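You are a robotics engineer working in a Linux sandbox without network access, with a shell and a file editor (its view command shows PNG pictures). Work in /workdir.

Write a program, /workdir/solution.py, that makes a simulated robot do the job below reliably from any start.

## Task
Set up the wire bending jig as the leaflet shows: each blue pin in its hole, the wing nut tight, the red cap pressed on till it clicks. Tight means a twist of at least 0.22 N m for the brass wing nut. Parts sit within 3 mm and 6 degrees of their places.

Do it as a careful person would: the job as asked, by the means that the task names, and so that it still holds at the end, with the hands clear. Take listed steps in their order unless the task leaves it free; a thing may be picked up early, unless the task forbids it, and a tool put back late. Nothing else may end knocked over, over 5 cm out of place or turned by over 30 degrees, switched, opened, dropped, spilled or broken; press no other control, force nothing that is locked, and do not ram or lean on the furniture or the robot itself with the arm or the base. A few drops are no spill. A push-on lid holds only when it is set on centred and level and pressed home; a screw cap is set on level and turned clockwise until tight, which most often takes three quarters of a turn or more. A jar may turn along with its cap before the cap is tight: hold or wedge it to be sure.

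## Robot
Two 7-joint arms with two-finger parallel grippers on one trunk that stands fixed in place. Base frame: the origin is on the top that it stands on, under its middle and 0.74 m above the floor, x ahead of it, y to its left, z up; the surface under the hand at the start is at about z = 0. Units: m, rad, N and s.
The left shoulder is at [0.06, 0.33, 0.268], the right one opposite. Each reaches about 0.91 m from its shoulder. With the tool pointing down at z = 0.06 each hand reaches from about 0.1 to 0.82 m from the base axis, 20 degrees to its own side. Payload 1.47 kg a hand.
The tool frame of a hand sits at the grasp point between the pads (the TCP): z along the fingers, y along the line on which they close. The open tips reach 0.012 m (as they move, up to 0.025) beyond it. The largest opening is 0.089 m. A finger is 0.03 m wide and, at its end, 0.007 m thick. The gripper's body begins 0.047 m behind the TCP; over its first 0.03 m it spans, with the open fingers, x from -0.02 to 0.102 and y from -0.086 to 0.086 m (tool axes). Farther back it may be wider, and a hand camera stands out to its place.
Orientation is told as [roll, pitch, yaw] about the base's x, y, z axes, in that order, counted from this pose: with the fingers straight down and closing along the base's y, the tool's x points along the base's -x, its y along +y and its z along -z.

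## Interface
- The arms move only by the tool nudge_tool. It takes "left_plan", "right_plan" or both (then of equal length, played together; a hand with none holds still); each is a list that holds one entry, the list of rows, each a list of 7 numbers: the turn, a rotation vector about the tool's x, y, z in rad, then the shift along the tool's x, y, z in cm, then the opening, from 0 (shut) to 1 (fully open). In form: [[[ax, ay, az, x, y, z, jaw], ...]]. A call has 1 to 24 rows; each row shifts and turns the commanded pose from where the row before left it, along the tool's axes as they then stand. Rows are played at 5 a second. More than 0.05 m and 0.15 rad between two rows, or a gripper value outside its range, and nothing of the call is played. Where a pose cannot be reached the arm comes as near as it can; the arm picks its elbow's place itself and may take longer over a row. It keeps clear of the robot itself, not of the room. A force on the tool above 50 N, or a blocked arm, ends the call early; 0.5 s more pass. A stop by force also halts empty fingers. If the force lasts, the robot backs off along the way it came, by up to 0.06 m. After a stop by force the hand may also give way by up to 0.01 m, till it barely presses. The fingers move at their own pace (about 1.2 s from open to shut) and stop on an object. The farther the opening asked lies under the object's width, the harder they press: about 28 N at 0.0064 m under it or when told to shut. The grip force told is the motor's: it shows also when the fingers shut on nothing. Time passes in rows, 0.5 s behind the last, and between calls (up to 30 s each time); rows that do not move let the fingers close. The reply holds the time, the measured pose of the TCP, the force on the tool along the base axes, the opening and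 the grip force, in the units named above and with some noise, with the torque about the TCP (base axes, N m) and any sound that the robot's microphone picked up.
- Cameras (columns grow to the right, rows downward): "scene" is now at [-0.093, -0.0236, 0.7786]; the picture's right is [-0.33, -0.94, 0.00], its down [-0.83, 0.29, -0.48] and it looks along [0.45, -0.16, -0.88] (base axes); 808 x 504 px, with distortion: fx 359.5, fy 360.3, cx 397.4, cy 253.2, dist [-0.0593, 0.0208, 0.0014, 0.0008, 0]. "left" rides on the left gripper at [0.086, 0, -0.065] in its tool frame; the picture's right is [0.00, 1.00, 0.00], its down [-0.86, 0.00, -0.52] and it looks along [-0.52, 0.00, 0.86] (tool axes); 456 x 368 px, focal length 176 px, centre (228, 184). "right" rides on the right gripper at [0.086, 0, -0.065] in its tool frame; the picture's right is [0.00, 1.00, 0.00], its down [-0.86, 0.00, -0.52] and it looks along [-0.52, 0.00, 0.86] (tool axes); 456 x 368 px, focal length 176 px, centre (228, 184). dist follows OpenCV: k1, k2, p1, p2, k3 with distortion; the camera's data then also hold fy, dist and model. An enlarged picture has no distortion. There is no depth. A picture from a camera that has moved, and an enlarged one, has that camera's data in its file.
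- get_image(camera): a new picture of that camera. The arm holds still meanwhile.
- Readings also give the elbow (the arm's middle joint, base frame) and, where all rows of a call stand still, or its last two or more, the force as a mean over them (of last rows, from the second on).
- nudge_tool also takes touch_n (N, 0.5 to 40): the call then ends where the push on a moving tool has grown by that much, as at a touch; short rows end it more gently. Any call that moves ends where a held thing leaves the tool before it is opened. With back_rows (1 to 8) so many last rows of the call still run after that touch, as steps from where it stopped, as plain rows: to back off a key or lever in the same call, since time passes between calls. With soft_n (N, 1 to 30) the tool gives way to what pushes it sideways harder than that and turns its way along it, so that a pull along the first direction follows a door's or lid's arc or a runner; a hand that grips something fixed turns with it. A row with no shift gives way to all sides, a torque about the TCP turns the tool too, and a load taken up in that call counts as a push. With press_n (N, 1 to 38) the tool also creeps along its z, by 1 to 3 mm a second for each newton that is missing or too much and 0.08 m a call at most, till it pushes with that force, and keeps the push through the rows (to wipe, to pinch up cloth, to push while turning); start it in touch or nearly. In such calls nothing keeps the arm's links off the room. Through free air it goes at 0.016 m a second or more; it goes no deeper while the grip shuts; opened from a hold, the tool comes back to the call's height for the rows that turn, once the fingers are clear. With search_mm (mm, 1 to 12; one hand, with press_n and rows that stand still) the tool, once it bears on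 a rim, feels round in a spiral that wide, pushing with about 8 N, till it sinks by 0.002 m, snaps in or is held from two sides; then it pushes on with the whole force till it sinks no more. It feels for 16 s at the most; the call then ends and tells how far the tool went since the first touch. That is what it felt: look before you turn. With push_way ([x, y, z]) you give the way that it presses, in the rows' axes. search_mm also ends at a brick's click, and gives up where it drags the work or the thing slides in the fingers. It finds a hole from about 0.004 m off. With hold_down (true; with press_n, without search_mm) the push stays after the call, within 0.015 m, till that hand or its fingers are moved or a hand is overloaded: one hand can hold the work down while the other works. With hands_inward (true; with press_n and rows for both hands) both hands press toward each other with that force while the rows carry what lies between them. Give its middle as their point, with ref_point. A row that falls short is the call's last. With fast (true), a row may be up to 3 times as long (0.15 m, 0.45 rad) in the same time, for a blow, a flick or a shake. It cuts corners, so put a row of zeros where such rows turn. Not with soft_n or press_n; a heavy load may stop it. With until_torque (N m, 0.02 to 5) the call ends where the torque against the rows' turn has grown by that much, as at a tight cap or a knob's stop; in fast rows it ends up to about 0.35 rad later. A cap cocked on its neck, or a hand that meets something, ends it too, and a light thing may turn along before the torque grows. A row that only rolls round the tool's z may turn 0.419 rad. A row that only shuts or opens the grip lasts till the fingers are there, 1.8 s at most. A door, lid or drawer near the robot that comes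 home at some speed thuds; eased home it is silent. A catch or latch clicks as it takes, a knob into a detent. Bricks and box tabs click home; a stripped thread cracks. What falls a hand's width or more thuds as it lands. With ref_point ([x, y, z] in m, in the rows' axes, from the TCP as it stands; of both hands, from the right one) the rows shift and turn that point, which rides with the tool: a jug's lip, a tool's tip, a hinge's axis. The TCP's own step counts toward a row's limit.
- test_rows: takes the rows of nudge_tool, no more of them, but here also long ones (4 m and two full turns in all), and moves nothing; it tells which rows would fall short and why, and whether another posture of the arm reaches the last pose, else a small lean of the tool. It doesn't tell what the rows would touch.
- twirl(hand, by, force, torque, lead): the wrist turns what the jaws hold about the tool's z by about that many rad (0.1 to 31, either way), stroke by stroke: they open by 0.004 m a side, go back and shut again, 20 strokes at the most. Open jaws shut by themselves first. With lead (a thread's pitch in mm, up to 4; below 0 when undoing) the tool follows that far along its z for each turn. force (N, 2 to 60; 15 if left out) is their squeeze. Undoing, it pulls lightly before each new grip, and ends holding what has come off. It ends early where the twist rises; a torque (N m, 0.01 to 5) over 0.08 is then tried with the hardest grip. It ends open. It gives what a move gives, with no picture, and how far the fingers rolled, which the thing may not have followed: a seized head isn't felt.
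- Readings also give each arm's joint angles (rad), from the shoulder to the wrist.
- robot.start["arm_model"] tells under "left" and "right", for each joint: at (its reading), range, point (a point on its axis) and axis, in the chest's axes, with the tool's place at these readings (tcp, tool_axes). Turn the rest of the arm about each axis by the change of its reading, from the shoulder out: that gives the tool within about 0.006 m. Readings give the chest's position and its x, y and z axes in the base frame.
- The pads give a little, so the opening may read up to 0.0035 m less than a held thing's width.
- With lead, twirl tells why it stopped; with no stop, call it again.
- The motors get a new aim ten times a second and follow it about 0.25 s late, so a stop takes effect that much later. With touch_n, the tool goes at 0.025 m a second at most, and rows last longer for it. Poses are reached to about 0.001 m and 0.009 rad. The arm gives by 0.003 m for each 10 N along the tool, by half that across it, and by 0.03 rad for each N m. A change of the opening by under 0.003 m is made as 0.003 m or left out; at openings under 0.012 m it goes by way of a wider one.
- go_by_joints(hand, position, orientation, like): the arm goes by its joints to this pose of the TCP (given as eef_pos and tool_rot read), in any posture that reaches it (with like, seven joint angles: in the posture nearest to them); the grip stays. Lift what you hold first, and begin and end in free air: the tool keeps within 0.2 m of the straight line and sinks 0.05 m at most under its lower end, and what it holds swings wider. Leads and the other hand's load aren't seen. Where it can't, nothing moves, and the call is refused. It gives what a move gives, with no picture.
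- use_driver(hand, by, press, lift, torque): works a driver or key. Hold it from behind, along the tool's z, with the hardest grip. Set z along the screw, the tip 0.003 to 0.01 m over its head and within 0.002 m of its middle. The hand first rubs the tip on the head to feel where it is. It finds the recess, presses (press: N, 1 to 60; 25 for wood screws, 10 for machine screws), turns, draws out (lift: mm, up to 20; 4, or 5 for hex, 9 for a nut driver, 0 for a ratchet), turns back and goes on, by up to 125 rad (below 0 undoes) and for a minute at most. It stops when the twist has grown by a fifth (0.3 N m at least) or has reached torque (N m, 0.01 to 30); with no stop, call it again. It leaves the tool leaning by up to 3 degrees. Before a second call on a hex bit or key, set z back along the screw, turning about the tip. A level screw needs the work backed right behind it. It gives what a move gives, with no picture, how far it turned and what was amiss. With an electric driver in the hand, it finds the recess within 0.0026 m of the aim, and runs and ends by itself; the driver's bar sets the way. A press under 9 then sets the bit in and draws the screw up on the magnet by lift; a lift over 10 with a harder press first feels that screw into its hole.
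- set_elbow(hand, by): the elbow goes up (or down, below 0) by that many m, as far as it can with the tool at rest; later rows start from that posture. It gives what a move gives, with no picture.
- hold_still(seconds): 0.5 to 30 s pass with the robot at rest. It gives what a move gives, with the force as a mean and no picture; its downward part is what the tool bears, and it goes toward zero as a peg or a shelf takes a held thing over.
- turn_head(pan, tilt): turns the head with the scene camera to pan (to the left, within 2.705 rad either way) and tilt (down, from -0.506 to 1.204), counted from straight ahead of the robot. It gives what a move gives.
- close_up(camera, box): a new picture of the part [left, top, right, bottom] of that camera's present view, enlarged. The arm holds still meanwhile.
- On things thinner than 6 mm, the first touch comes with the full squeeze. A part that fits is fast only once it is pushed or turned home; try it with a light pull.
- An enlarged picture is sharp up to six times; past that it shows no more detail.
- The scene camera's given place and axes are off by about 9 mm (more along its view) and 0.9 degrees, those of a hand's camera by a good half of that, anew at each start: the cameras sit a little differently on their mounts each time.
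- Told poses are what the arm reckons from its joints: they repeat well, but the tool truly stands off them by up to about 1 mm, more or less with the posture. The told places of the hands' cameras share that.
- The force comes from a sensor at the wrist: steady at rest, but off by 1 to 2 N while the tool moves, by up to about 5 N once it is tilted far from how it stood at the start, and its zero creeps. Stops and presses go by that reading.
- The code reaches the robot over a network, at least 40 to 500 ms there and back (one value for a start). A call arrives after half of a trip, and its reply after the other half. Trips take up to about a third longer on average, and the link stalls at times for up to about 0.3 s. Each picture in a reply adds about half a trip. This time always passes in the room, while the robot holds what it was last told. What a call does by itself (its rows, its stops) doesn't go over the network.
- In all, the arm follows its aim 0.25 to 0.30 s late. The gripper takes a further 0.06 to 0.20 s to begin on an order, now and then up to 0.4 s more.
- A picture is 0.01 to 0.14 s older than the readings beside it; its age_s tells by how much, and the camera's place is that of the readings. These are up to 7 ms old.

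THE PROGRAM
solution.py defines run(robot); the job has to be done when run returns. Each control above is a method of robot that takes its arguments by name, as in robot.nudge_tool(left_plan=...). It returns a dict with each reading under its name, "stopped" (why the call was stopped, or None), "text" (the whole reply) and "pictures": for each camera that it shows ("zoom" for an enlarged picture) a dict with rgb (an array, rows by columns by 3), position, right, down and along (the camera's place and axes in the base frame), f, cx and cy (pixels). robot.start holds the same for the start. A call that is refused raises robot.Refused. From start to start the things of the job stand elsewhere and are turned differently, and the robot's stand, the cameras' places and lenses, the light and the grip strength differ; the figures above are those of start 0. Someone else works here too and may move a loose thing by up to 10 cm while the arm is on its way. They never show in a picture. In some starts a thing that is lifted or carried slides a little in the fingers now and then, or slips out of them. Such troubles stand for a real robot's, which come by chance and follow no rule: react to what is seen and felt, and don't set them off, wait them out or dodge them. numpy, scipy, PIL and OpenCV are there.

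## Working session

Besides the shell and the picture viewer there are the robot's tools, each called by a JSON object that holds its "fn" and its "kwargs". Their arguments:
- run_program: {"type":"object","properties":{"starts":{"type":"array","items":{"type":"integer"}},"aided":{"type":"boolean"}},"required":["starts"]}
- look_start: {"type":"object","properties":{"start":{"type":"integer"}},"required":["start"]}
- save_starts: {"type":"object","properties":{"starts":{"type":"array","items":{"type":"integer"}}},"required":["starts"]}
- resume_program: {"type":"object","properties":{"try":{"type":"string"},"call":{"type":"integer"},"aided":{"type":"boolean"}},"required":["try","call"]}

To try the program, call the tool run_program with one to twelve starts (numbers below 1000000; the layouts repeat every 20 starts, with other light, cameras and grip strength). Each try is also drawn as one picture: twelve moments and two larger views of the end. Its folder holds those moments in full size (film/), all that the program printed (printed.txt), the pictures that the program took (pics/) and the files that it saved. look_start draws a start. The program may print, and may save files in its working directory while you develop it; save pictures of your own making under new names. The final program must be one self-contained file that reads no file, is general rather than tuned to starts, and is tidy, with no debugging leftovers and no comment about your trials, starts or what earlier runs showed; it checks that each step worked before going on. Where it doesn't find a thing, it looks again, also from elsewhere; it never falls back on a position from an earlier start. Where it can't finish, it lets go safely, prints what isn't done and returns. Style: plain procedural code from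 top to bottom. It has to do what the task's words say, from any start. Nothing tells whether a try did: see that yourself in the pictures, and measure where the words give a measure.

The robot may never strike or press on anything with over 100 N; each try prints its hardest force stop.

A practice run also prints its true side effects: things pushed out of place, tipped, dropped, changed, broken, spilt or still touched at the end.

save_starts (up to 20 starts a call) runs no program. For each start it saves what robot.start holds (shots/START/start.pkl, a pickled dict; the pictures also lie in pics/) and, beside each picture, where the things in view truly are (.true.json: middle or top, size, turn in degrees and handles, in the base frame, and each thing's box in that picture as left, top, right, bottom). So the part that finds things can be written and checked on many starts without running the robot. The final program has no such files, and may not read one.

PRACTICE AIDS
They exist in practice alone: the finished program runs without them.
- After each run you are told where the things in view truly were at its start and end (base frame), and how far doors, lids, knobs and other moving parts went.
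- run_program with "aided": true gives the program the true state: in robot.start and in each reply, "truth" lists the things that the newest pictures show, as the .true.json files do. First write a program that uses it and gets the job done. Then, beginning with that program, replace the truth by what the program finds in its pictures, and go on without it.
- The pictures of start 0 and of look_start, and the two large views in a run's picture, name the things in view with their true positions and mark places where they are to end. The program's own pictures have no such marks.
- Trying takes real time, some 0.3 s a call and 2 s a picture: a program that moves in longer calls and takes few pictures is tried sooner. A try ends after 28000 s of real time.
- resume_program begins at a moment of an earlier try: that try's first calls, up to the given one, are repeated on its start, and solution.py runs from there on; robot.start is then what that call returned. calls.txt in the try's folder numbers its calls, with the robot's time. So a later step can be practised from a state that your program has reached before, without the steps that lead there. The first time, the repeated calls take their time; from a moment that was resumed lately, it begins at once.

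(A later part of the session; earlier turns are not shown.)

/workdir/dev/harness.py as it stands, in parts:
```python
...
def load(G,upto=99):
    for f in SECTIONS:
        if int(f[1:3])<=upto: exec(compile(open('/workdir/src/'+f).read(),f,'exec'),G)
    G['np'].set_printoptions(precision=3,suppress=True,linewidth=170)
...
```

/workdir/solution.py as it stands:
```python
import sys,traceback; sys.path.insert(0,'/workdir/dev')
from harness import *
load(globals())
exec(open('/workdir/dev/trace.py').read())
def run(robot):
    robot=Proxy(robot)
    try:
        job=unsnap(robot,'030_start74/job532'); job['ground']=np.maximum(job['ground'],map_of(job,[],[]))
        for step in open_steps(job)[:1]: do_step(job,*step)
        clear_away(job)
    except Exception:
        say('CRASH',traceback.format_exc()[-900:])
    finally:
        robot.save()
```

```bash
cd /workdir; python dev/build.py; python - <<'EOF'
import time; t=time.time(); import solution; print(time.time()-t)
EOF
head -60 solution.py
```

```text
unused top: []
lines 2196 longest 158
0.550339937210083
"""Set up the wire bending jig as its leaflet shows, with either hand, one part at a time."""

from functools import lru_cache

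import cv2
import numpy as np
from scipy.optimize import least_squares
from scipy.spatial import ConvexHull, cKDTree
from scipy.spatial.transform import Rotation

MM = 0.001
UP = np.array([0.0, 0.0, 1.0])
HANDS = ("left", "right")


# ---------------------------------------------------------------- poses (4 x 4, singly or in stacks)

def turn(vector):
    return Rotation.from_rotvec(vector).as_matrix()


def turn_of(matrix):
    return Rotation.from_matrix(matrix).as_rotvec()


def about(axis, angle):
    return turn(np.multiply.outer(angle, np.eye(3)["xyz".index(axis)]))


def pose(place=(0, 0, 0), axes=np.eye(3)):
    frame = np.zeros(np.broadcast_shapes(np.shape(place)[:-1], np.shape(axes)[:-2]) + (4, 4))
    frame[..., :3, :3], frame[..., :3, 3], frame[..., 3, 3] = axes, place, 1
    return frame


def inverse(frame):
    return pose(-frame[:3, :3].T @ frame[:3, 3], frame[:3, :3].T)


def apply(frame, points):
    turned = np.asarray(points) @ np.swapaxes(frame[..., :3, :3], -1, -2)
    return turned + (frame[:3, 3] if frame.ndim == 2 else frame[:, None, :3, 3])


def shifted(frame, by):
    return pose(frame[..., :3, 3] + by, frame[..., :3, :3])


def length(vector):
    return np.linalg.norm(vector, axis=-1)


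def unit(vector):
    return vector / np.maximum(length(vector), 1e-12)[..., None]


def apart(a, b):
    return length(a[..., :3, 3] - b[..., :3, 3])
```

{"fn": "run_program", "kwargs": {"starts": [100,101,103,105,106,108,110,111,112,114,115,116]}}

```text
start 100: the program ran to its end; ended at 1215 s after 664 calls; force stops 0; side effects: none; picture: runs/034_start100/film.png
truly, at the start (base frame, m): blue forming pin middle [0.409, 0.278, 0.034], turned 177.0 degrees; blue forming pin middle [0.376, 0.265, 0.034], turned -137.0 degrees; blue forming pin middle [0.392, 0.191, 0.034], turned -89.0 degrees; blue forming pin middle [0.495, 0.1, 0.034], turned 132.0 degrees; blue forming pin middle [0.45, 0.065, 0.034], turned -90.0 degrees; large black former middle [0.341, 0.151, 0.022], turned 65.0 degrees; large black former middle [0.225, -0.142, 0.022], turned -179.0 degrees; small brass former middle [0.27, -0.029, 0.022], turned -11.0 degrees; yellow stop block middle [0.197, 0.134, 0.015], turned 177.0 degrees; green clamp bar middle [0.207, -0.333, 0.014], turned -131.0 degrees; white pivot collar middle [0.355, -0.287, 0.019], turned 41.0 degrees; bending lever middle [0.45, -0.395, 0.028], turned 0.0 degrees; red pivot cap middle [0.234, -0.484, 0.022], turned -48.0 degrees; drilled jig plate middle [0.385, -0.12, 0.041], turned -90.0 degrees; bending jig leaflet middle [0.631, -0.103, 0.133], turned -90.0 degrees; bending jig work board middle [0.365, -0.12, 0.014], turned -90.0 degrees
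truly, at the end (base frame, m): blue forming pin middle [0.355, -0.12, 0.04], turned 145.0 degrees; blue forming pin middle [0.385, -0.15, 0.04], turned 60.0 degrees; blue forming pin middle [0.445, -0.09, 0.04], turned 73.0 degrees; blue forming pin middle [0.415, -0.06, 0.04], turned 148.0 degrees; blue forming pin middle [0.415, -0.12, 0.04], turned -152.0 degrees; large black former middle [0.416, -0.12, 0.044], turned -3.0 degrees; large black former middle [0.356, -0.12, 0.044], turned -74.0 degrees; small brass former middle [0.385, -0.15, 0.044], turned 94.0 degrees; yellow stop block middle [0.4, -0.03, 0.039], turned -90.0 degrees; green clamp bar middle [0.325, -0.074, 0.037], turned -90.0 degrees; white pivot collar middle [0.435, -0.2, 0.041], turned -126.0 degrees; bending lever middle [0.359, -0.199, 0.052], turned -90.0 degrees; brass wing nut middle [0.325, -0.06, 0.059], turned 57.0 degrees; red pivot cap middle [0.435, -0.2, 0.066], turned -39.0 degrees
The jig is set up as the leaflet shows.

start 101: the program ran to its end; ended at 1461 s after 806 calls; force stops 0; side effects: none; picture: runs/034_start101/film.png
truly, at the start (base frame, m): blue forming pin middle [0.44, 0.195, 0.034], turned 92.0 degrees; blue forming pin middle [0.438, 0.233, 0.034], turned 100.0 degrees; blue forming pin middle [0.317, 0.358, 0.034], turned -84.0 degrees; blue forming pin middle [0.463, 0.148, 0.034], turned 75.0 degrees; blue forming pin middle [0.455, -0.136, 0.034], turned -142.0 degrees; large black former middle [0.21, 0.057, 0.022], turned -88.0 degrees; large black former middle [0.211, 0.133, 0.022], turned -127.0 degrees; small brass former middle [0.168, -0.062, 0.022], turned -4.0 degrees; yellow stop block middle [0.27, 0.307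, 0.029], turned 175.0 degrees; green clamp bar middle [0.176, -0.285, 0.024], turned -122.0 degrees; white pivot collar middle [0.284, -0.445, 0.019], turned -97.0 degrees; bending lever middle [0.4, -0.345, 0.028], turned 0.0 degrees; brass wing nut middle [0.151, -0.361, 0.01], turned -177.0 degrees; red pivot cap middle [0.29, -0.387, 0.022], turned -38.0 degrees; bending jig leaflet middle [0.594, 0.039, 0.133], turned -92.0 degrees; drilled jig plate middle [0.335, -0.07, 0.041], turned -90.0 degrees
truly, at the end (base frame, m): blue forming pin middle [0.395, -0.039, 0.04], turned 32.0 degrees; blue forming pin middle [0.365, -0.07, 0.04], turned -46.0 degrees; blue forming pin middle [0.335, -0.1, 0.04], turned -60.0 degrees; blue forming pin middle [0.365, -0.01, 0.04], turned 91.0 degrees; blue forming pin middle [0.305, -0.07, 0.04], turned -91.0 degrees; large black former middle [0.365, -0.07, 0.044], turned -149.0 degrees; large black former middle [0.306, -0.07, 0.044], turned -45.0 degrees; small brass former middle [0.335, -0.1, 0.044], turned -115.0 degrees; yellow stop block middle [0.35, 0.02, 0.039], turned 92.0 degrees; green clamp bar middle [0.275, -0.024, 0.037], turned -90.0 degrees; white pivot collar middle [0.385, -0.15, 0.041], turned -44.0 degrees; bending lever middle [0.309, -0.15, 0.052], turned -90.0 degrees; brass wing nut middle [0.275, -0.01, 0.059], turned 55.0 degrees; red pivot cap middle [0.385, -0.15, 0.066], turned 6.0 degrees
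The jig is set up as the leaflet shows.

start 103: the program ran to its end; ended at 1265 s after 683 calls; force stops 0; side effects: none; picture: runs/034_start103/film.png
truly, at the start (base frame, m): blue forming pin middle [0.522, 0.415, 0.02], turned -70.0 degrees; blue forming pin middle [0.536, 0.461, 0.006], turned 89.0 degrees; blue forming pin middle [0.512, 0.333, 0.034], turned 107.0 degrees; blue forming pin middle [0.49, -0.062, 0.034], turned 103.0 degrees; blue forming pin middle [0.523, 0.157, 0.02], turned 47.0 degrees; large black former middle [0.256, 0.134, 0.022], turned 129.0 degrees; large black former middle [0.285, 0.389, 0.022], turned 50.0 degrees; small brass former middle [0.281, 0.228, 0.022], turned 162.0 degrees; yellow stop block middle [0.204, 0.409, 0.019], turned -180.0 degrees; green clamp bar middle [0.198, -0.227, 0.014], turned 161.0 degrees; white pivot collar middle [0.24, -0.118, 0.019], turned 105.0 degrees; bending lever middle [0.45, -0.245, 0.028], turned 0.0 degrees; brass wing nut middle [0.289, -0.252, 0.022], turned 17.0 degrees; red pivot cap middle [0.197, -0.089, 0.008], turned -85.0 degrees; drilled jig plate middle [0.385, 0.03, 0.041], turned -90.0 degrees; bending jig leaflet middle [0.645, 0.03, 0.133], turned -90.0 degrees
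truly, at the end (base frame, m): blue forming pin middle [0.355, 0.03, 0.04], turned -103.0 degrees; blue forming pin middle [0.385, 0.0, 0.04], turned 166.0 degrees; blue forming pin middle [0.445, 0.06, 0.04], turned -136.0 degrees; blue forming pin middle [0.415, 0.09, 0.04], turned 19.0 degrees; blue forming pin middle [0.415, 0.03, 0.04], turned 64.0 degrees; large black former middle [0.355, 0.03, 0.044], turned -148.0 degrees; large black former middle [0.416, 0.03, 0.044], turned 35.0 degrees; small brass former middle [0.385, 0.001, 0.044], turned -161.0 degrees; yellow stop block middle [0.4, 0.12, 0.039], turned -90.0 degrees; green clamp bar middle [0.325, 0.076, 0.037], turned -90.0 degrees; white pivot collar middle [0.435, -0.05, 0.041], turned -174.0 degrees; bending lever middle [0.359, -0.049, 0.052], turned -90.0 degrees; brass wing nut middle [0.325, 0.09, 0.059], turned -8.0 degrees; red pivot cap middle [0.435, -0.05, 0.066], turned -131.0 degrees
The jig is set up as the leaflet shows.

start 105: the program ran to its end; ended at 1489 s after 732 calls; force stops 1, the hardest at 50 N; side effects: none; picture: runs/034_start105/film.png
truly, at the start (base frame, m): blue forming pin middle [0.493, 0.28, 0.034], turned -169.0 degrees; blue forming pin middle [0.522, 0.211, 0.02], turned 72.0 degrees; blue forming pin middle [0.413, 0.284, 0.034], turned 164.0 degrees; blue forming pin middle [0.496, 0.12, 0.034], turned -13.0 degrees; blue forming pin middle [0.449, 0.066, 0.034], turned 139.0 degrees; large black former middle [0.317, 0.236, 0.022], turned -113.0 degrees; large black former middle [0.286, 0.33, 0.022], turned -133.0 degrees; small brass former middle [0.285, 0.151, 0.022], turned 112.0 degrees; yellow stop block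 middle [0.24, -0.012, 0.029], turned -61.0 degrees; green clamp bar middle [0.297, -0.326, 0.024], turned 46.0 degrees; white pivot collar middle [0.259, -0.205, 0.019], turned -113.0 degrees; bending lever middle [0.45, -0.345, 0.028], turned 0.0 degrees; brass wing nut middle [0.194, -0.383, 0.008], turned 63.0 degrees; red pivot cap middle [0.17, -0.206, 0.008], turned -40.0 degrees; drilled jig plate middle [0.385, -0.07, 0.041], turned -90.0 degrees; bending jig work board middle [0.365, -0.07, 0.014], turned -90.0 degrees
truly, at the end (base frame, m): blue forming pin middle [0.385, -0.1, 0.04], turned 136.0 degrees; blue forming pin middle [0.355, -0.07, 0.04], turned 22.0 degrees; blue forming pin middle [0.415, -0.07, 0.04], turned 141.0 degrees; blue forming pin middle [0.415, -0.01, 0.04], turned 154.0 degrees; blue forming pin middle [0.445, -0.04, 0.04], turned -124.0 degrees; large black former middle [0.355, -0.071, 0.044], turned -40.0 degrees; large black former middle [0.415, -0.07, 0.044], turned -5.0 degrees; small brass former middle [0.385, -0.1, 0.044], turned 13.0 degrees; yellow stop block middle [0.4, 0.02, 0.039], turned 90.0 degrees; green clamp bar middle [0.326, -0.024, 0.037], turned -91.0 degrees; white pivot collar middle [0.435, -0.15, 0.041], turned -115.0 degrees; bending lever middle [0.36, -0.15, 0.052], turned -90.0 degrees; brass wing nut middle [0.325, -0.01, 0.059], turned 58.0 degrees; red pivot cap middle [0.435, -0.15, 0.066], turned -101.0 degrees
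The jig is set up as the leaflet shows.

start 106: the program ran to its end; ended at 1231 s after 664 calls; force stops 0; side effects: none; picture: runs/034_start106/film.png
truly, at the start (base frame, m): blue forming pin middle [0.514, 0.316, 0.034], turned 175.0 degrees; blue forming pin middle [0.482, 0.373, 0.034], turned 49.0 degrees; blue forming pin middle [0.377, 0.367, 0.034], turned 28.0 degrees; blue forming pin middle [0.481, 0.128, 0.034], turned -57.0 degrees; blue forming pin middle [0.422, 0.184, 0.034], turned -109.0 degrees; large black former middle [0.256, 0.327, 0.022], turned -164.0 degrees; large black former middle [0.216, 0.035, 0.022], turned 140.0 degrees; small brass former middle [0.327, 0.204, 0.022], turned 89.0 degrees; yellow stop block middle [0.216, 0.121, 0.029], turned -167.0 degrees; green clamp bar middle [0.167, -0.318, 0.008], turned -58.0 degrees; white pivot collar middle [0.344, -0.373, 0.019], turned -146.0 degrees; bending lever middle [0.45, -0.295, 0.028], turned 0.0 degrees; brass wing nut middle [0.172, -0.259, 0.008], turned 0.0 degrees; red pivot cap middle [0.257, -0.125, 0.022], turned 163.0 degrees; drilled jig plate middle [0.385, -0.02, 0.041], turned -90.0 degrees; bending jig work board middle [0.365, -0.02, 0.014], turned -90.0 degrees
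truly, at the end (base frame, m): blue forming pin middle [0.385, -0.05, 0.04], turned -128.0 degrees; blue forming pin middle [0.445, 0.01, 0.04], turned 101.0 degrees; blue forming pin middle [0.355, -0.02, 0.04], turned -28.0 degrees; blue forming pin middle [0.415, 0.04, 0.04], turned -64.0 degrees; blue forming pin middle [0.415, -0.02, 0.04], turned -31.0 degrees; large black former middle [0.416, -0.02, 0.044], turned -108.0 degrees; large black former middle [0.355, -0.021, 0.044], turned 130.0 degrees; small brass former middle [0.385, -0.051, 0.044], turned 18.0 degrees; yellow stop block middle [0.4, 0.07, 0.039], turned -90.0 degrees; green clamp bar middle [0.325, 0.026, 0.037], turned -91.0 degrees; white pivot collar middle [0.435, -0.1, 0.041], turned -173.0 degrees; bending lever middle [0.36, -0.099, 0.052], turned -90.0 degrees; brass wing nut middle [0.325, 0.04, 0.059], turned 164.0 degrees; red pivot cap middle [0.435, -0.1, 0.066], turned -180.0 degrees
The jig is set up as the leaflet shows.

start 108: the program ran to its end; ended at 1467 s after 750 calls; force stops 0; side effects: none; picture: runs/034_start108/film.png
truly, at the start (base frame, m): blue forming pin middle [0.5, 0.407, 0.034], turned 93.0 degrees; blue forming pin middle [0.535, 0.335, 0.006], turned 90.0 degrees; blue forming pin middle [0.511, 0.307, 0.034], turned -84.0 degrees; blue forming pin middle [0.522, 0.04, 0.02], turned -171.0 degrees; blue forming pin middle [0.535, 0.164, 0.013], turned 58.0 degrees; large black former middle [0.221, 0.075, 0.022], turned 157.0 degrees; large black former middle [0.245, 0.177, 0.022], turned 139.0 degrees; small brass former middle [0.369, 0.401, 0.022], turned 58.0 degrees; yellow stop block middle [0.191, 0.367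, 0.009], turned -19.0 degrees; green clamp bar middle [0.183, -0.285, 0.008], turned 30.0 degrees; white pivot collar middle [0.352, -0.212, 0.019], turned 20.0 degrees; bending lever middle [0.45, -0.245, 0.028], turned 0.0 degrees; brass wing nut middle [0.183, -0.205, 0.008], turned -43.0 degrees; red pivot cap middle [0.316, -0.253, 0.022], turned -172.0 degrees; drilled jig plate middle [0.385, 0.03, 0.041], turned -90.0 degrees; bending jig work board middle [0.365, 0.03, 0.014], turned -90.0 degrees
truly, at the end (base frame, m): blue forming pin middle [0.445, 0.06, 0.04], turned -72.0 degrees; blue forming pin middle [0.355, 0.03, 0.04], turned 48.0 degrees; blue forming pin middle [0.415, 0.09, 0.04], turned 87.0 degrees; blue forming pin middle [0.415, 0.03, 0.04], turned -151.0 degrees; blue forming pin middle [0.385, 0.0, 0.04], turned 169.0 degrees; large black former middle [0.356, 0.03, 0.044], turned 134.0 degrees; large black former middle [0.416, 0.03, 0.044], turned -7.0 degrees; small brass former middle [0.385, 0.0, 0.044], turned 26.0 degrees; yellow stop block middle [0.4, 0.12, 0.039], turned -90.0 degrees; green clamp bar middle [0.325, 0.076, 0.037], turned -90.0 degrees; white pivot collar middle [0.435, -0.05, 0.041], turned -28.0 degrees; bending lever middle [0.36, -0.05, 0.052], turned -90.0 degrees; brass wing nut middle [0.325, 0.09, 0.059], turned -111.0 degrees; red pivot cap middle [0.435, -0.05, 0.066], turned 88.0 degrees
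The jig is set up as the leaflet shows.

start 110: the program ran to its end; ended at 1214 s after 704 calls; force stops 0; side effects: none; picture: runs/034_start110/film.png
truly, at the start (base frame, m): blue forming pin middle [0.376, 0.363, 0.034], turned 27.0 degrees; blue forming pin middle [0.493, 0.271, 0.034], turned -16.0 degrees; blue forming pin middle [0.468, 0.482, 0.006], turned -177.0 degrees; blue forming pin middle [0.494, 0.176, 0.034], turned -40.0 degrees; blue forming pin middle [0.495, 0.223, 0.034], turned 38.0 degrees; large black former middle [0.256, 0.373, 0.022], turned -40.0 degrees; large black former middle [0.317, 0.389, 0.022], turned -75.0 degrees; small brass former middle [0.194, 0.156, 0.008], turned -21.0 degrees; yellow stop block middle [0.352, 0.2, 0.029], turned -80.0 degrees; green clamp bar middle [0.174, -0.223, 0.008], turned -92.0 degrees; white pivot collar middle [0.271, -0.09, 0.019], turned 124.0 degrees; bending lever middle [0.45, -0.245, 0.028], turned 0.0 degrees; brass wing nut middle [0.287, -0.261, 0.022], turned -80.0 degrees; red pivot cap middle [0.317, -0.11, 0.022], turned -46.0 degrees; drilled jig plate middle [0.385, 0.03, 0.041], turned -90.0 degrees; bending jig leaflet middle [0.639, 0.012, 0.133], turned -92.0 degrees
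truly, at the end (base frame, m): blue forming pin middle [0.385, 0.0, 0.04], turned 99.0 degrees; blue forming pin middle [0.415, 0.03, 0.04], turned 93.0 degrees; blue forming pin middle [0.355, 0.03, 0.04], turned 65.0 degrees; blue forming pin middle [0.445, 0.06, 0.04], turned -71.0 degrees; blue forming pin middle [0.415, 0.09, 0.04], turned -123.0 degrees; large black former middle [0.416, 0.03, 0.044], turned -50.0 degrees; large black former middle [0.355, 0.03, 0.044], turned -153.0 degrees; small brass former middle [0.385, 0.001, 0.044], turned -15.0 degrees; yellow stop block middle [0.401, 0.12, 0.039], turned -90.0 degrees; green clamp bar middle [0.325, 0.077, 0.037], turned -90.0 degrees; white pivot collar middle [0.435, -0.05, 0.041], turned 121.0 degrees; bending lever middle [0.36, -0.049, 0.052], turned -90.0 degrees; brass wing nut middle [0.325, 0.09, 0.059], turned 168.0 degrees; red pivot cap middle [0.435, -0.05, 0.066], turned -29.0 degrees
The jig is set up as the leaflet shows.

start 111: the program ran to its end; ended at 1362 s after 669 calls; force stops 0; side effects: none; picture: runs/034_start111/film.png
truly, at the start (base frame, m): blue forming pin middle [0.497, 0.233, 0.034], turned 61.0 degrees; blue forming pin middle [0.49, 0.314, 0.034], turned 40.0 degrees; blue forming pin middle [0.376, 0.067, 0.034], turned 99.0 degrees; blue forming pin middle [0.409, 0.151, 0.034], turned 150.0 degrees; blue forming pin middle [0.493, -0.145, 0.034], turned -56.0 degrees; large black former middle [0.357, 0.22, 0.022], turned -91.0 degrees; large black former middle [0.24, -0.071, 0.022], turned -126.0 degrees; small brass former middle [0.256, 0.298, 0.022], turned -141.0 degrees; yellow stop block middle [0.183, 0.241,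 0.015], turned 89.0 degrees; green clamp bar middle [0.237, -0.274, 0.022], turned 75.0 degrees; white pivot collar middle [0.348, -0.379, 0.019], turned 105.0 degrees; bending lever middle [0.45, -0.345, 0.028], turned 0.0 degrees; brass wing nut middle [0.177, -0.327, 0.008], turned -68.0 degrees; red pivot cap middle [0.314, -0.253, 0.022], turned -60.0 degrees; drilled jig plate middle [0.385, -0.07, 0.041], turned -90.0 degrees; bending jig work board middle [0.365, -0.07, 0.014], turned -90.0 degrees
truly, at the end (base frame, m): blue forming pin middle [0.355, -0.07, 0.04], turned 49.0 degrees; blue forming pin middle [0.415, -0.07, 0.04], turned -133.0 degrees; blue forming pin middle [0.415, -0.01, 0.04], turned -58.0 degrees; blue forming pin middle [0.385, -0.1, 0.04], turned 16.0 degrees; blue forming pin middle [0.445, -0.04, 0.04], turned -14.0 degrees; large black former middle [0.416, -0.07, 0.044], turned -122.0 degrees; large black former middle [0.355, -0.07, 0.044], turned 84.0 degrees; small brass former middle [0.386, -0.099, 0.044], turned 160.0 degrees; yellow stop block middle [0.4, 0.02, 0.039], turned 90.0 degrees; green clamp bar middle [0.325, -0.024, 0.037], turned -90.0 degrees; white pivot collar middle [0.435, -0.15, 0.041], turned 33.0 degrees; bending lever middle [0.36, -0.15, 0.052], turned -90.0 degrees; brass wing nut middle [0.325, -0.01, 0.059], turned 56.0 degrees; red pivot cap middle [0.435, -0.15, 0.066], turned -47.0 degrees
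The jig is set up as the leaflet shows.

start 112: the program ran to its end; ended at 1423 s after 665 calls; force stops 0; side effects: none; picture: runs/034_start112/film.png
truly, at the start (base frame, m): blue forming pin middle [0.511, 0.305, 0.034], turned -4.0 degrees; blue forming pin middle [0.476, 0.313, 0.034], turned 31.0 degrees; blue forming pin middle [0.375, 0.391, 0.034], turned -139.0 degrees; blue forming pin middle [0.462, 0.159, 0.034], turned 99.0 degrees; blue forming pin middle [0.495, 0.201, 0.034], turned 178.0 degrees; large black former middle [0.281, 0.381, 0.022], turned 116.0 degrees; large black former middle [0.331, 0.188, 0.022], turned -140.0 degrees; small brass former middle [0.202, 0.088, 0.008], turned -78.0 degrees; yellow stop block middle [0.309, 0.247, 0.029], turned 25.0 degrees; green clamp bar middle [0.245, -0.311, 0.022], turned 125.0 degrees; white pivot collar middle [0.322, -0.155, 0.019], turned 95.0 degrees; bending lever middle [0.45, -0.245, 0.028], turned 0.0 degrees; brass wing nut middle [0.202, -0.176, 0.01], turned 159.0 degrees; red pivot cap middle [0.234, -0.114, 0.022], turned -45.0 degrees; drilled jig plate middle [0.385, 0.03, 0.041], turned -90.0 degrees; bending jig work board middle [0.365, 0.03, 0.014], turned -90.0 degrees
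truly, at the end (base frame, m): blue forming pin middle [0.355, 0.03, 0.04], turned 97.0 degrees; blue forming pin middle [0.385, 0.0, 0.04], turned -126.0 degrees; blue forming pin middle [0.445, 0.06, 0.04], turned -53.0 degrees; blue forming pin middle [0.415, 0.03, 0.04], turned -147.0 degrees; blue forming pin middle [0.415, 0.09, 0.04], turned -71.0 degrees; large black former middle [0.415, 0.029, 0.044], turned -78.0 degrees; large black former middle [0.355, 0.03, 0.044], turned -84.0 degrees; small brass former middle [0.385, 0.0, 0.044], turned -18.0 degrees; yellow stop block middle [0.4, 0.12, 0.039], turned 90.0 degrees; green clamp bar middle [0.325, 0.076, 0.037], turned -90.0 degrees; white pivot collar middle [0.435, -0.05, 0.041], turned -28.0 degrees; bending lever middle [0.359, -0.049, 0.052], turned -90.0 degrees; brass wing nut middle [0.325, 0.09, 0.059], turned -12.0 degrees; red pivot cap middle [0.435, -0.05, 0.066], turned -43.0 degrees
The jig is set up as the leaflet shows.

start 114: the program ran to its end; ended at 1752 s after 810 calls; force stops 0; side effects: none; picture: runs/034_start114/film.png
truly, at the start (base frame, m): blue forming pin middle [0.343, 0.276, 0.034], turned 84.0 degrees; blue forming pin middle [0.369, 0.377, 0.034], turned -80.0 degrees; blue forming pin middle [0.29, 0.536, 0.014], turned -46.0 degrees; blue forming pin middle [0.455, 0.241, 0.034], turned -84.0 degrees; blue forming pin middle [0.399, -0.054, 0.034], turned 88.0 degrees; large black former middle [0.152, 0.378, 0.015], turned -75.0 degrees; large black former middle [0.224, 0.213, 0.022], turned -170.0 degrees; small brass former middle [0.208, 0.081, 0.022], turned 180.0 degrees; yellow stop block middle [0.274, 0.344,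 0.029], turned 79.0 degrees; green clamp bar middle [0.12, -0.129, 0.008], turned 17.0 degrees; white pivot collar middle [0.329, -0.215, 0.019], turned 104.0 degrees; bending lever middle [0.4, -0.195, 0.028], turned 0.0 degrees; brass wing nut middle [0.157, -0.22, 0.01], turned 67.0 degrees; red pivot cap middle [0.242, -0.083, 0.022], turned -88.0 degrees; drilled jig plate middle [0.335, 0.08, 0.041], turned -90.0 degrees; bending jig leaflet middle [0.584, 0.08, 0.133], turned -89.0 degrees
truly, at the end (base frame, m): blue forming pin middle [0.365, 0.14, 0.04], turned -127.0 degrees; blue forming pin middle [0.395, 0.11, 0.04], turned -20.0 degrees; blue forming pin middle [0.335, 0.05, 0.04], turned -41.0 degrees; blue forming pin middle [0.365, 0.08, 0.04], turned 71.0 degrees; blue forming pin middle [0.305, 0.08, 0.04], turned 118.0 degrees; large black former middle [0.305, 0.08, 0.044], turned 129.0 degrees; large black former middle [0.365, 0.081, 0.044], turned 38.0 degrees; small brass former middle [0.335, 0.05, 0.044], turned -118.0 degrees; yellow stop block middle [0.35, 0.17, 0.039], turned 90.0 degrees; green clamp bar middle [0.275, 0.126, 0.037], turned -90.0 degrees; white pivot collar middle [0.385, 0.0, 0.041], turned 106.0 degrees; bending lever middle [0.31, 0.001, 0.052], turned -90.0 degrees; brass wing nut middle [0.275, 0.14, 0.059], turned -5.0 degrees; red pivot cap middle [0.385, 0.0, 0.066], turned 8.0 degrees; orange work t-shirt middle [0.3, 0.658, 0.038], its own corners (two of the hem, then the upper outer ends) [[0.306, 0.776, 0.007], [0.315, 0.64, 0.001], [0.196, 0.757, 0.005], [0.37, 0.737, 0.001]], the middle of its top edge [0.287, 0.531, 0.007], 13% lying open
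The jig is set up as the leaflet shows.

start 115: the program ran to its end; ended at 1191 s after 662 calls; force stops 0; side effects: none; picture: runs/034_start115/film.png
truly, at the start (base frame, m): blue forming pin middle [0.537, 0.252, 0.006], turned 87.0 degrees; blue forming pin middle [0.456, 0.303, 0.034], turned -60.0 degrees; blue forming pin middle [0.482, 0.208, 0.034], turned -100.0 degrees; blue forming pin middle [0.514, 0.107, 0.034], turned -78.0 degrees; blue forming pin middle [0.437, 0.03, 0.034], turned -105.0 degrees; large black former middle [0.339, 0.036, 0.022], turned -123.0 degrees; large black former middle [0.357, 0.218, 0.022], turned -96.0 degrees; small brass former middle [0.222, -0.141, 0.022], turned 115.0 degrees; yellow stop block middle [0.268, 0.1, 0.03], turned -48.0 degrees; green clamp bar middle [0.157, -0.345, 0.008], turned -80.0 degrees; white pivot collar middle [0.363, -0.483, 0.019], turned 19.0 degrees; bending lever middle [0.45, -0.395, 0.028], turned 0.0 degrees; brass wing nut middle [0.198, -0.424, 0.008], turned -150.0 degrees; red pivot cap middle [0.261, -0.524, 0.022], turned 28.0 degrees; drilled jig plate middle [0.385, -0.12, 0.041], turned -90.0 degrees; bending jig work board middle [0.365, -0.12, 0.014], turned -90.0 degrees
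truly, at the end (base frame, m): blue forming pin middle [0.355, -0.12, 0.04], turned 80.0 degrees; blue forming pin middle [0.415, -0.12, 0.04], turned -168.0 degrees; blue forming pin middle [0.415, -0.06, 0.04], turned 166.0 degrees; blue forming pin middle [0.385, -0.15, 0.04], turned -145.0 degrees; blue forming pin middle [0.445, -0.09, 0.04], turned -99.0 degrees; large black former middle [0.415, -0.12, 0.044], turned -70.0 degrees; large black former middle [0.356, -0.12, 0.044], turned -33.0 degrees; small brass former middle [0.386, -0.15, 0.044], turned -139.0 degrees; yellow stop block middle [0.4, -0.029, 0.039], turned -90.0 degrees; green clamp bar middle [0.325, -0.074, 0.037], turned -90.0 degrees; white pivot collar middle [0.435, -0.2, 0.041], turned 99.0 degrees; bending lever middle [0.36, -0.199, 0.052], turned -90.0 degrees; brass wing nut middle [0.325, -0.06, 0.059], turned 54.0 degrees; red pivot cap middle [0.435, -0.2, 0.066], turned 141.0 degrees
The jig is set up as the leaflet shows.

start 116: the program ran to its end; ended at 1108 s after 655 calls; force stops 0; side effects: none; picture: runs/034_start116/film.png
truly, at the start (base frame, m): blue forming pin middle [0.39, 0.154, 0.034], turned 14.0 degrees; blue forming pin middle [0.489, 0.264, 0.034], turned -21.0 degrees; blue forming pin middle [0.491, 0.378, 0.034], turned -43.0 degrees; blue forming pin middle [0.401, 0.187, 0.034], turned -112.0 degrees; blue forming pin middle [0.409, 0.111, 0.034], turned 138.0 degrees; large black former middle [0.222, 0.074, 0.022], turned 78.0 degrees; large black former middle [0.235, 0.148, 0.022], turned -90.0 degrees; small brass former middle [0.325, 0.147, 0.022], turned 170.0 degrees; yellow stop block middle [0.307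, 0.35, 0.029], turned -151.0 degrees; green clamp bar middle [0.276, -0.333, 0.022], turned -50.0 degrees; white pivot collar middle [0.393, -0.398, 0.019], turned -152.0 degrees; bending lever middle [0.45, -0.295, 0.028], turned 0.0 degrees; brass wing nut middle [0.172, -0.282, 0.008], turned 64.0 degrees; red pivot cap middle [0.351, -0.285, 0.022], turned 83.0 degrees; drilled jig plate middle [0.385, -0.02, 0.041], turned -90.0 degrees; bending jig work board middle [0.365, -0.02, 0.014], turned -90.0 degrees
truly, at the end (base frame, m): blue forming pin middle [0.415, 0.04, 0.04], turned 11.0 degrees; blue forming pin middle [0.385, -0.05, 0.04], turned 131.0 degrees; blue forming pin middle [0.355, -0.02, 0.04], turned -92.0 degrees; blue forming pin middle [0.415, -0.02, 0.04], turned 169.0 degrees; blue forming pin middle [0.445, 0.01, 0.04], turned -3.0 degrees; large black former middle [0.356, -0.02, 0.044], turned 14.0 degrees; large black former middle [0.416, -0.019, 0.044], turned -30.0 degrees; small brass former middle [0.385, -0.05, 0.044], turned 153.0 degrees; yellow stop block middle [0.4, 0.07, 0.039], turned 90.0 degrees; green clamp bar middle [0.325, 0.026, 0.037], turned -90.0 degrees; white pivot collar middle [0.435, -0.1, 0.041], turned -14.0 degrees; bending lever middle [0.36, -0.099, 0.052], turned -90.0 degrees; brass wing nut middle [0.325, 0.04, 0.059], turned 66.0 degrees; red pivot cap middle [0.435, -0.1, 0.066], turned -23.0 degrees
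The jig is set up as the leaflet shows.
```

```bash
cd /workdir; cp solution.py data/solution_034.py; cp -r src data/src_034; ls runs/034_start105; head -c 600 runs/034_start105/calls.txt; echo; grep -n -i "50 N\|force" runs/034_start105/calls.txt | grep -v "changed by as much" | cut -c1-260 | head; grep -i -c "torque grew" runs/034_*/calls.txt; grep -i -o -h "heard[^,;]*\|snap\|thud\|crack\|click" runs/034_*/calls.txt | sort | uniq -c
```

```text
calls.txt
film
film.png
pics
printed.txt
solution.py
1 3.0 s go_by_joints
2 5.8 s go_by_joints
3 8.3 s go_by_joints
4 11.5 s go_by_joints
5 12.9 s turn_head
6 13.2 s get_image
7 13.7 s close_up
8 17.0 s go_by_joints
9 20.4 s go_by_joints
10 21.8 s hold_still
11 22.1 s close_up
12 25.4 s go_by_joints
13 26.8 s hold_still
14 27.2 s close_up
15 31.1 s go_by_joints
16 32.5 s hold_still
17 32.9 s close_up
18 34.7 s go_by_joints
19 36.0 s hold_still
20 36.4 s close_up
21 40.2 s go_by_joints
22 41.6 s hold_still
23 41.9 s close_up
24 44.4 s go_by_joints
25 45.8 s hold_still
26 46.1 s close_up
27 47.8 s nudge_tool
28 50.6 s go_by_joints
29 54.0 s go_by_
runs/034_start100/calls.txt:0
runs/034_start101/calls.txt:0
runs/034_start103/calls.txt:0
runs/034_start105/calls.txt:0
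runs/034_start106/calls.txt:0
runs/034_start108/calls.txt:0
runs/034_start110/calls.txt:0
runs/034_start111/calls.txt:0
runs/034_start112/calls.txt:0
runs/034_start114/calls.txt:0
runs/034_start115/calls.txt:0
runs/034_start116/calls.txt:0
```

View /workdir/runs/034_start105/film.png

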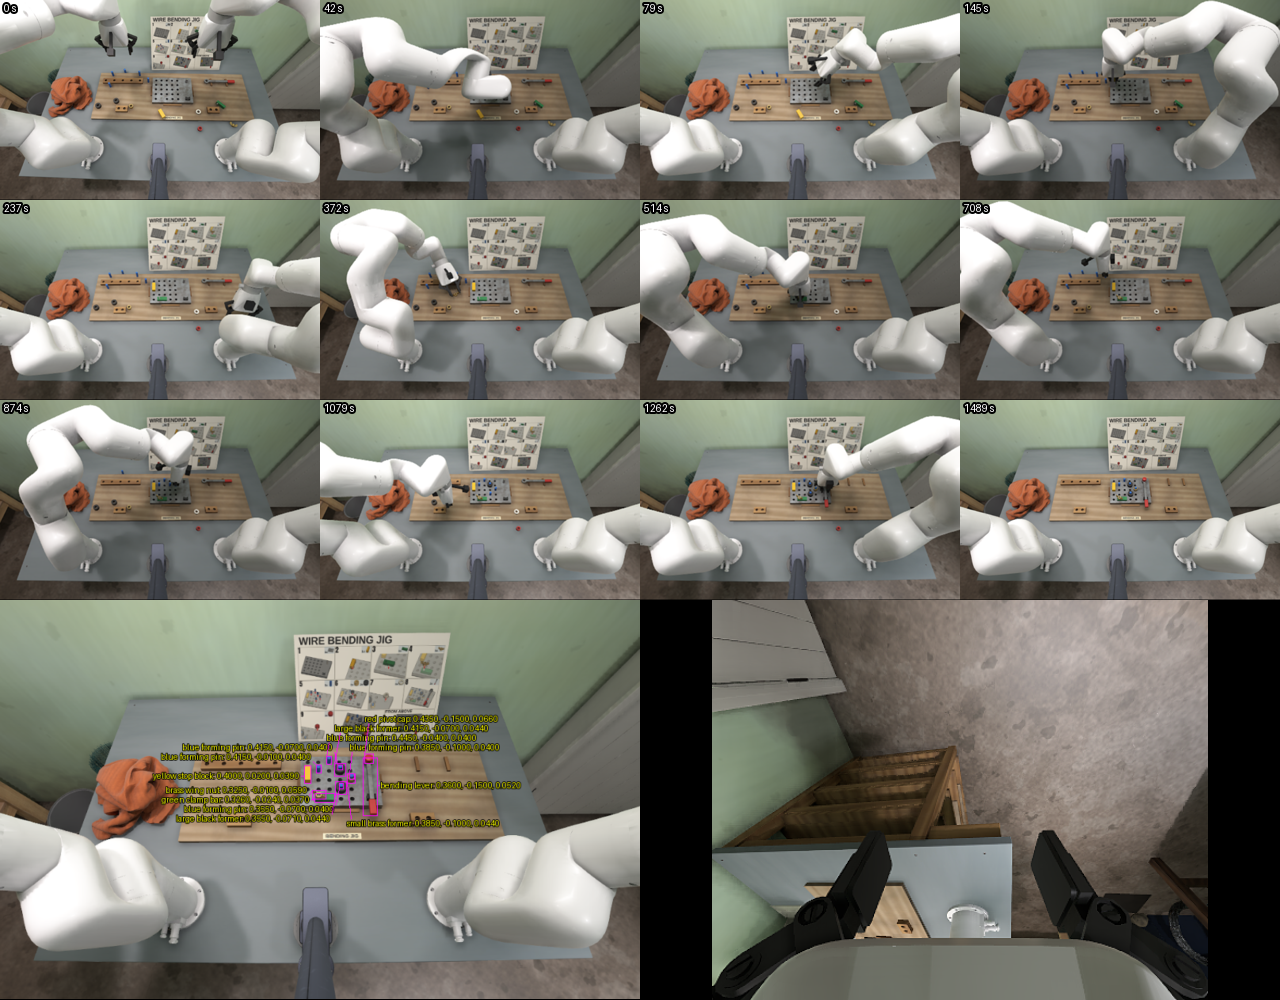

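```bash
cd /workdir; cat > dev/t70.py <<'EOF'
import pickle,glob,numpy as np
for d in sorted(glob.glob('/workdir/runs/030_*'))+['/workdir/runs/032_start81']:
    log=pickle.load(open(d+'/log.pkl','rb'))[1]
    out=[]
    for i,(n,k,r) in enumerate(log):
        if n=='nudge_tool' and isinstance(r,dict) and 'until_torque' in k and r['stopped']:
            h='left' if 'left_plan' in k else 'right'
            out.append('#%d %s before %.2f after %.2f next %.2f'%(i+1,r['stopped'][11:18],log[i-1][2][h+'_wrist_torque'][2],r[h+'_wrist_torque'][2],log[i+1][2][h+'_wrist_torque'][2]))
            last=r
    heard=[(i+1,r.get('heard')) for i,(n,k,r) in enumerate(log) if isinstance(r,dict) and r.get('heard')]
    print(d[-11:],out,heard)
print(last['text'][:1800])
EOF
python dev/t70.py
```

```text
030_start62 ['#321 row 21  before 0.03 after -0.21 next 0.03', '#325 row 5 ( before -0.04 after -0.07 next 0.03'] [(686, 'snap')]
030_start63 ['#302 row 21  before 0.01 after -0.21 next 0.00', '#306 row 4 ( before -0.05 after -0.03 next 0.01'] [(781, 'snap')]
030_start64 ['#325 row 21  before 0.01 after -0.20 next -0.01', '#329 row 5 ( before -0.05 after -0.06 next 0.00'] [(748, 'snap')]
030_start66 ['#279 row 19  before -0.01 after -0.21 next -0.01', '#283 row 4 ( before -0.06 after -0.08 next -0.01'] [(678, 'snap')]
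030_start67 ['#276 row 21  before 0.01 after -0.15 next 0.00', '#280 row 5 ( before -0.04 after -0.14 next 0.01'] [(616, 'snap')]
030_start68 ['#305 row 20  before -0.01 after -0.23 next 0.00', '#309 row 5 ( before -0.07 after -0.04 next 0.00'] [(736, 'snap')]
030_start69 ['#276 row 20  before 0.00 after -0.28 next -0.02', '#280 row 5 ( before -0.11 after -0.04 next -0.01'] [(646, 'snap')]
030_start73 ['#268 row 20  before -0.01 after -0.22 next 0.01', '#272 row 5 ( before -0.10 after -0.04 next -0.01'] [(654, 'snap')]
030_start74 ['#272 row 20  before -0.02 after -0.23 next -0.01', '#276 row 5 ( before -0.10 after -0.02 next -0.01'] [(984, 'snap')]
030_start75 ['#322 row 20  before 0.02 after -0.23 next 0.01', '#326 row 4 ( before -0.07 after -0.12 next 0.01'] [(683, 'snap')]
030_start77 ['#266 row 21  before -0.01 after -0.27 next 0.00', '#270 row 5 ( before -0.09 after -0.16 next -0.01'] [(721, 'snap')]
030_start81 [] [(1140, 'snap')]
032_start81 ['#205 row 20  before -0.03 after -0.23 next -0.03', '#209 row 6 ( before -0.13 after 0.02 next -0.01'] []
t: 707.3
left_eef_pos: [0.2751, -0.0096, 0.0769]
left_tool_rot: [-0.004, -0.002, 0.498]
left_contact_force: [-0.7, -0.7, 0.4]
left_wrist_torque: [0.0, -0.07, 0.02]
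left_opening: 0.0157
left_gripper_force: 27.7
left_joint angles: [0.461, 0.047, 0.543, 2.487, -0.044, 0.611, -1.604]
left_elbow: [0.101, 0.2799, 0.5589]
right_eef_pos: [-0.0086, -0.8546, 0.2234]
right_tool_rot: [-0.084, -0.041, 1.442]
right_contact_force: [0.8, -0.3, 1.0]
right_wrist_torque: [0.03, 0.12, 0.01]
right_opening: 0.0887
right_gripper_force: 0.0
right_joint angles: [0.984, -0.26, -2.667, 1.754, -0.037, 1.196, 0.021]
right_elbow: [0.0129, -0.444, 0.539]
left joints allow a turn about the tool's z of: [1.396, -4.538]
chest position: [0.0001, -0.0001, 0.268]
chest axes: [[1.0, 0.0, 0.0], [0.0, 1.0, 0.0], [0.0, 0.0, 1.0]]
head pan, tilt: [0.0, 1.07]
stopped in row 6 (left hand): the torque grew by the amount asked; the commanded pose is now the measured one
```

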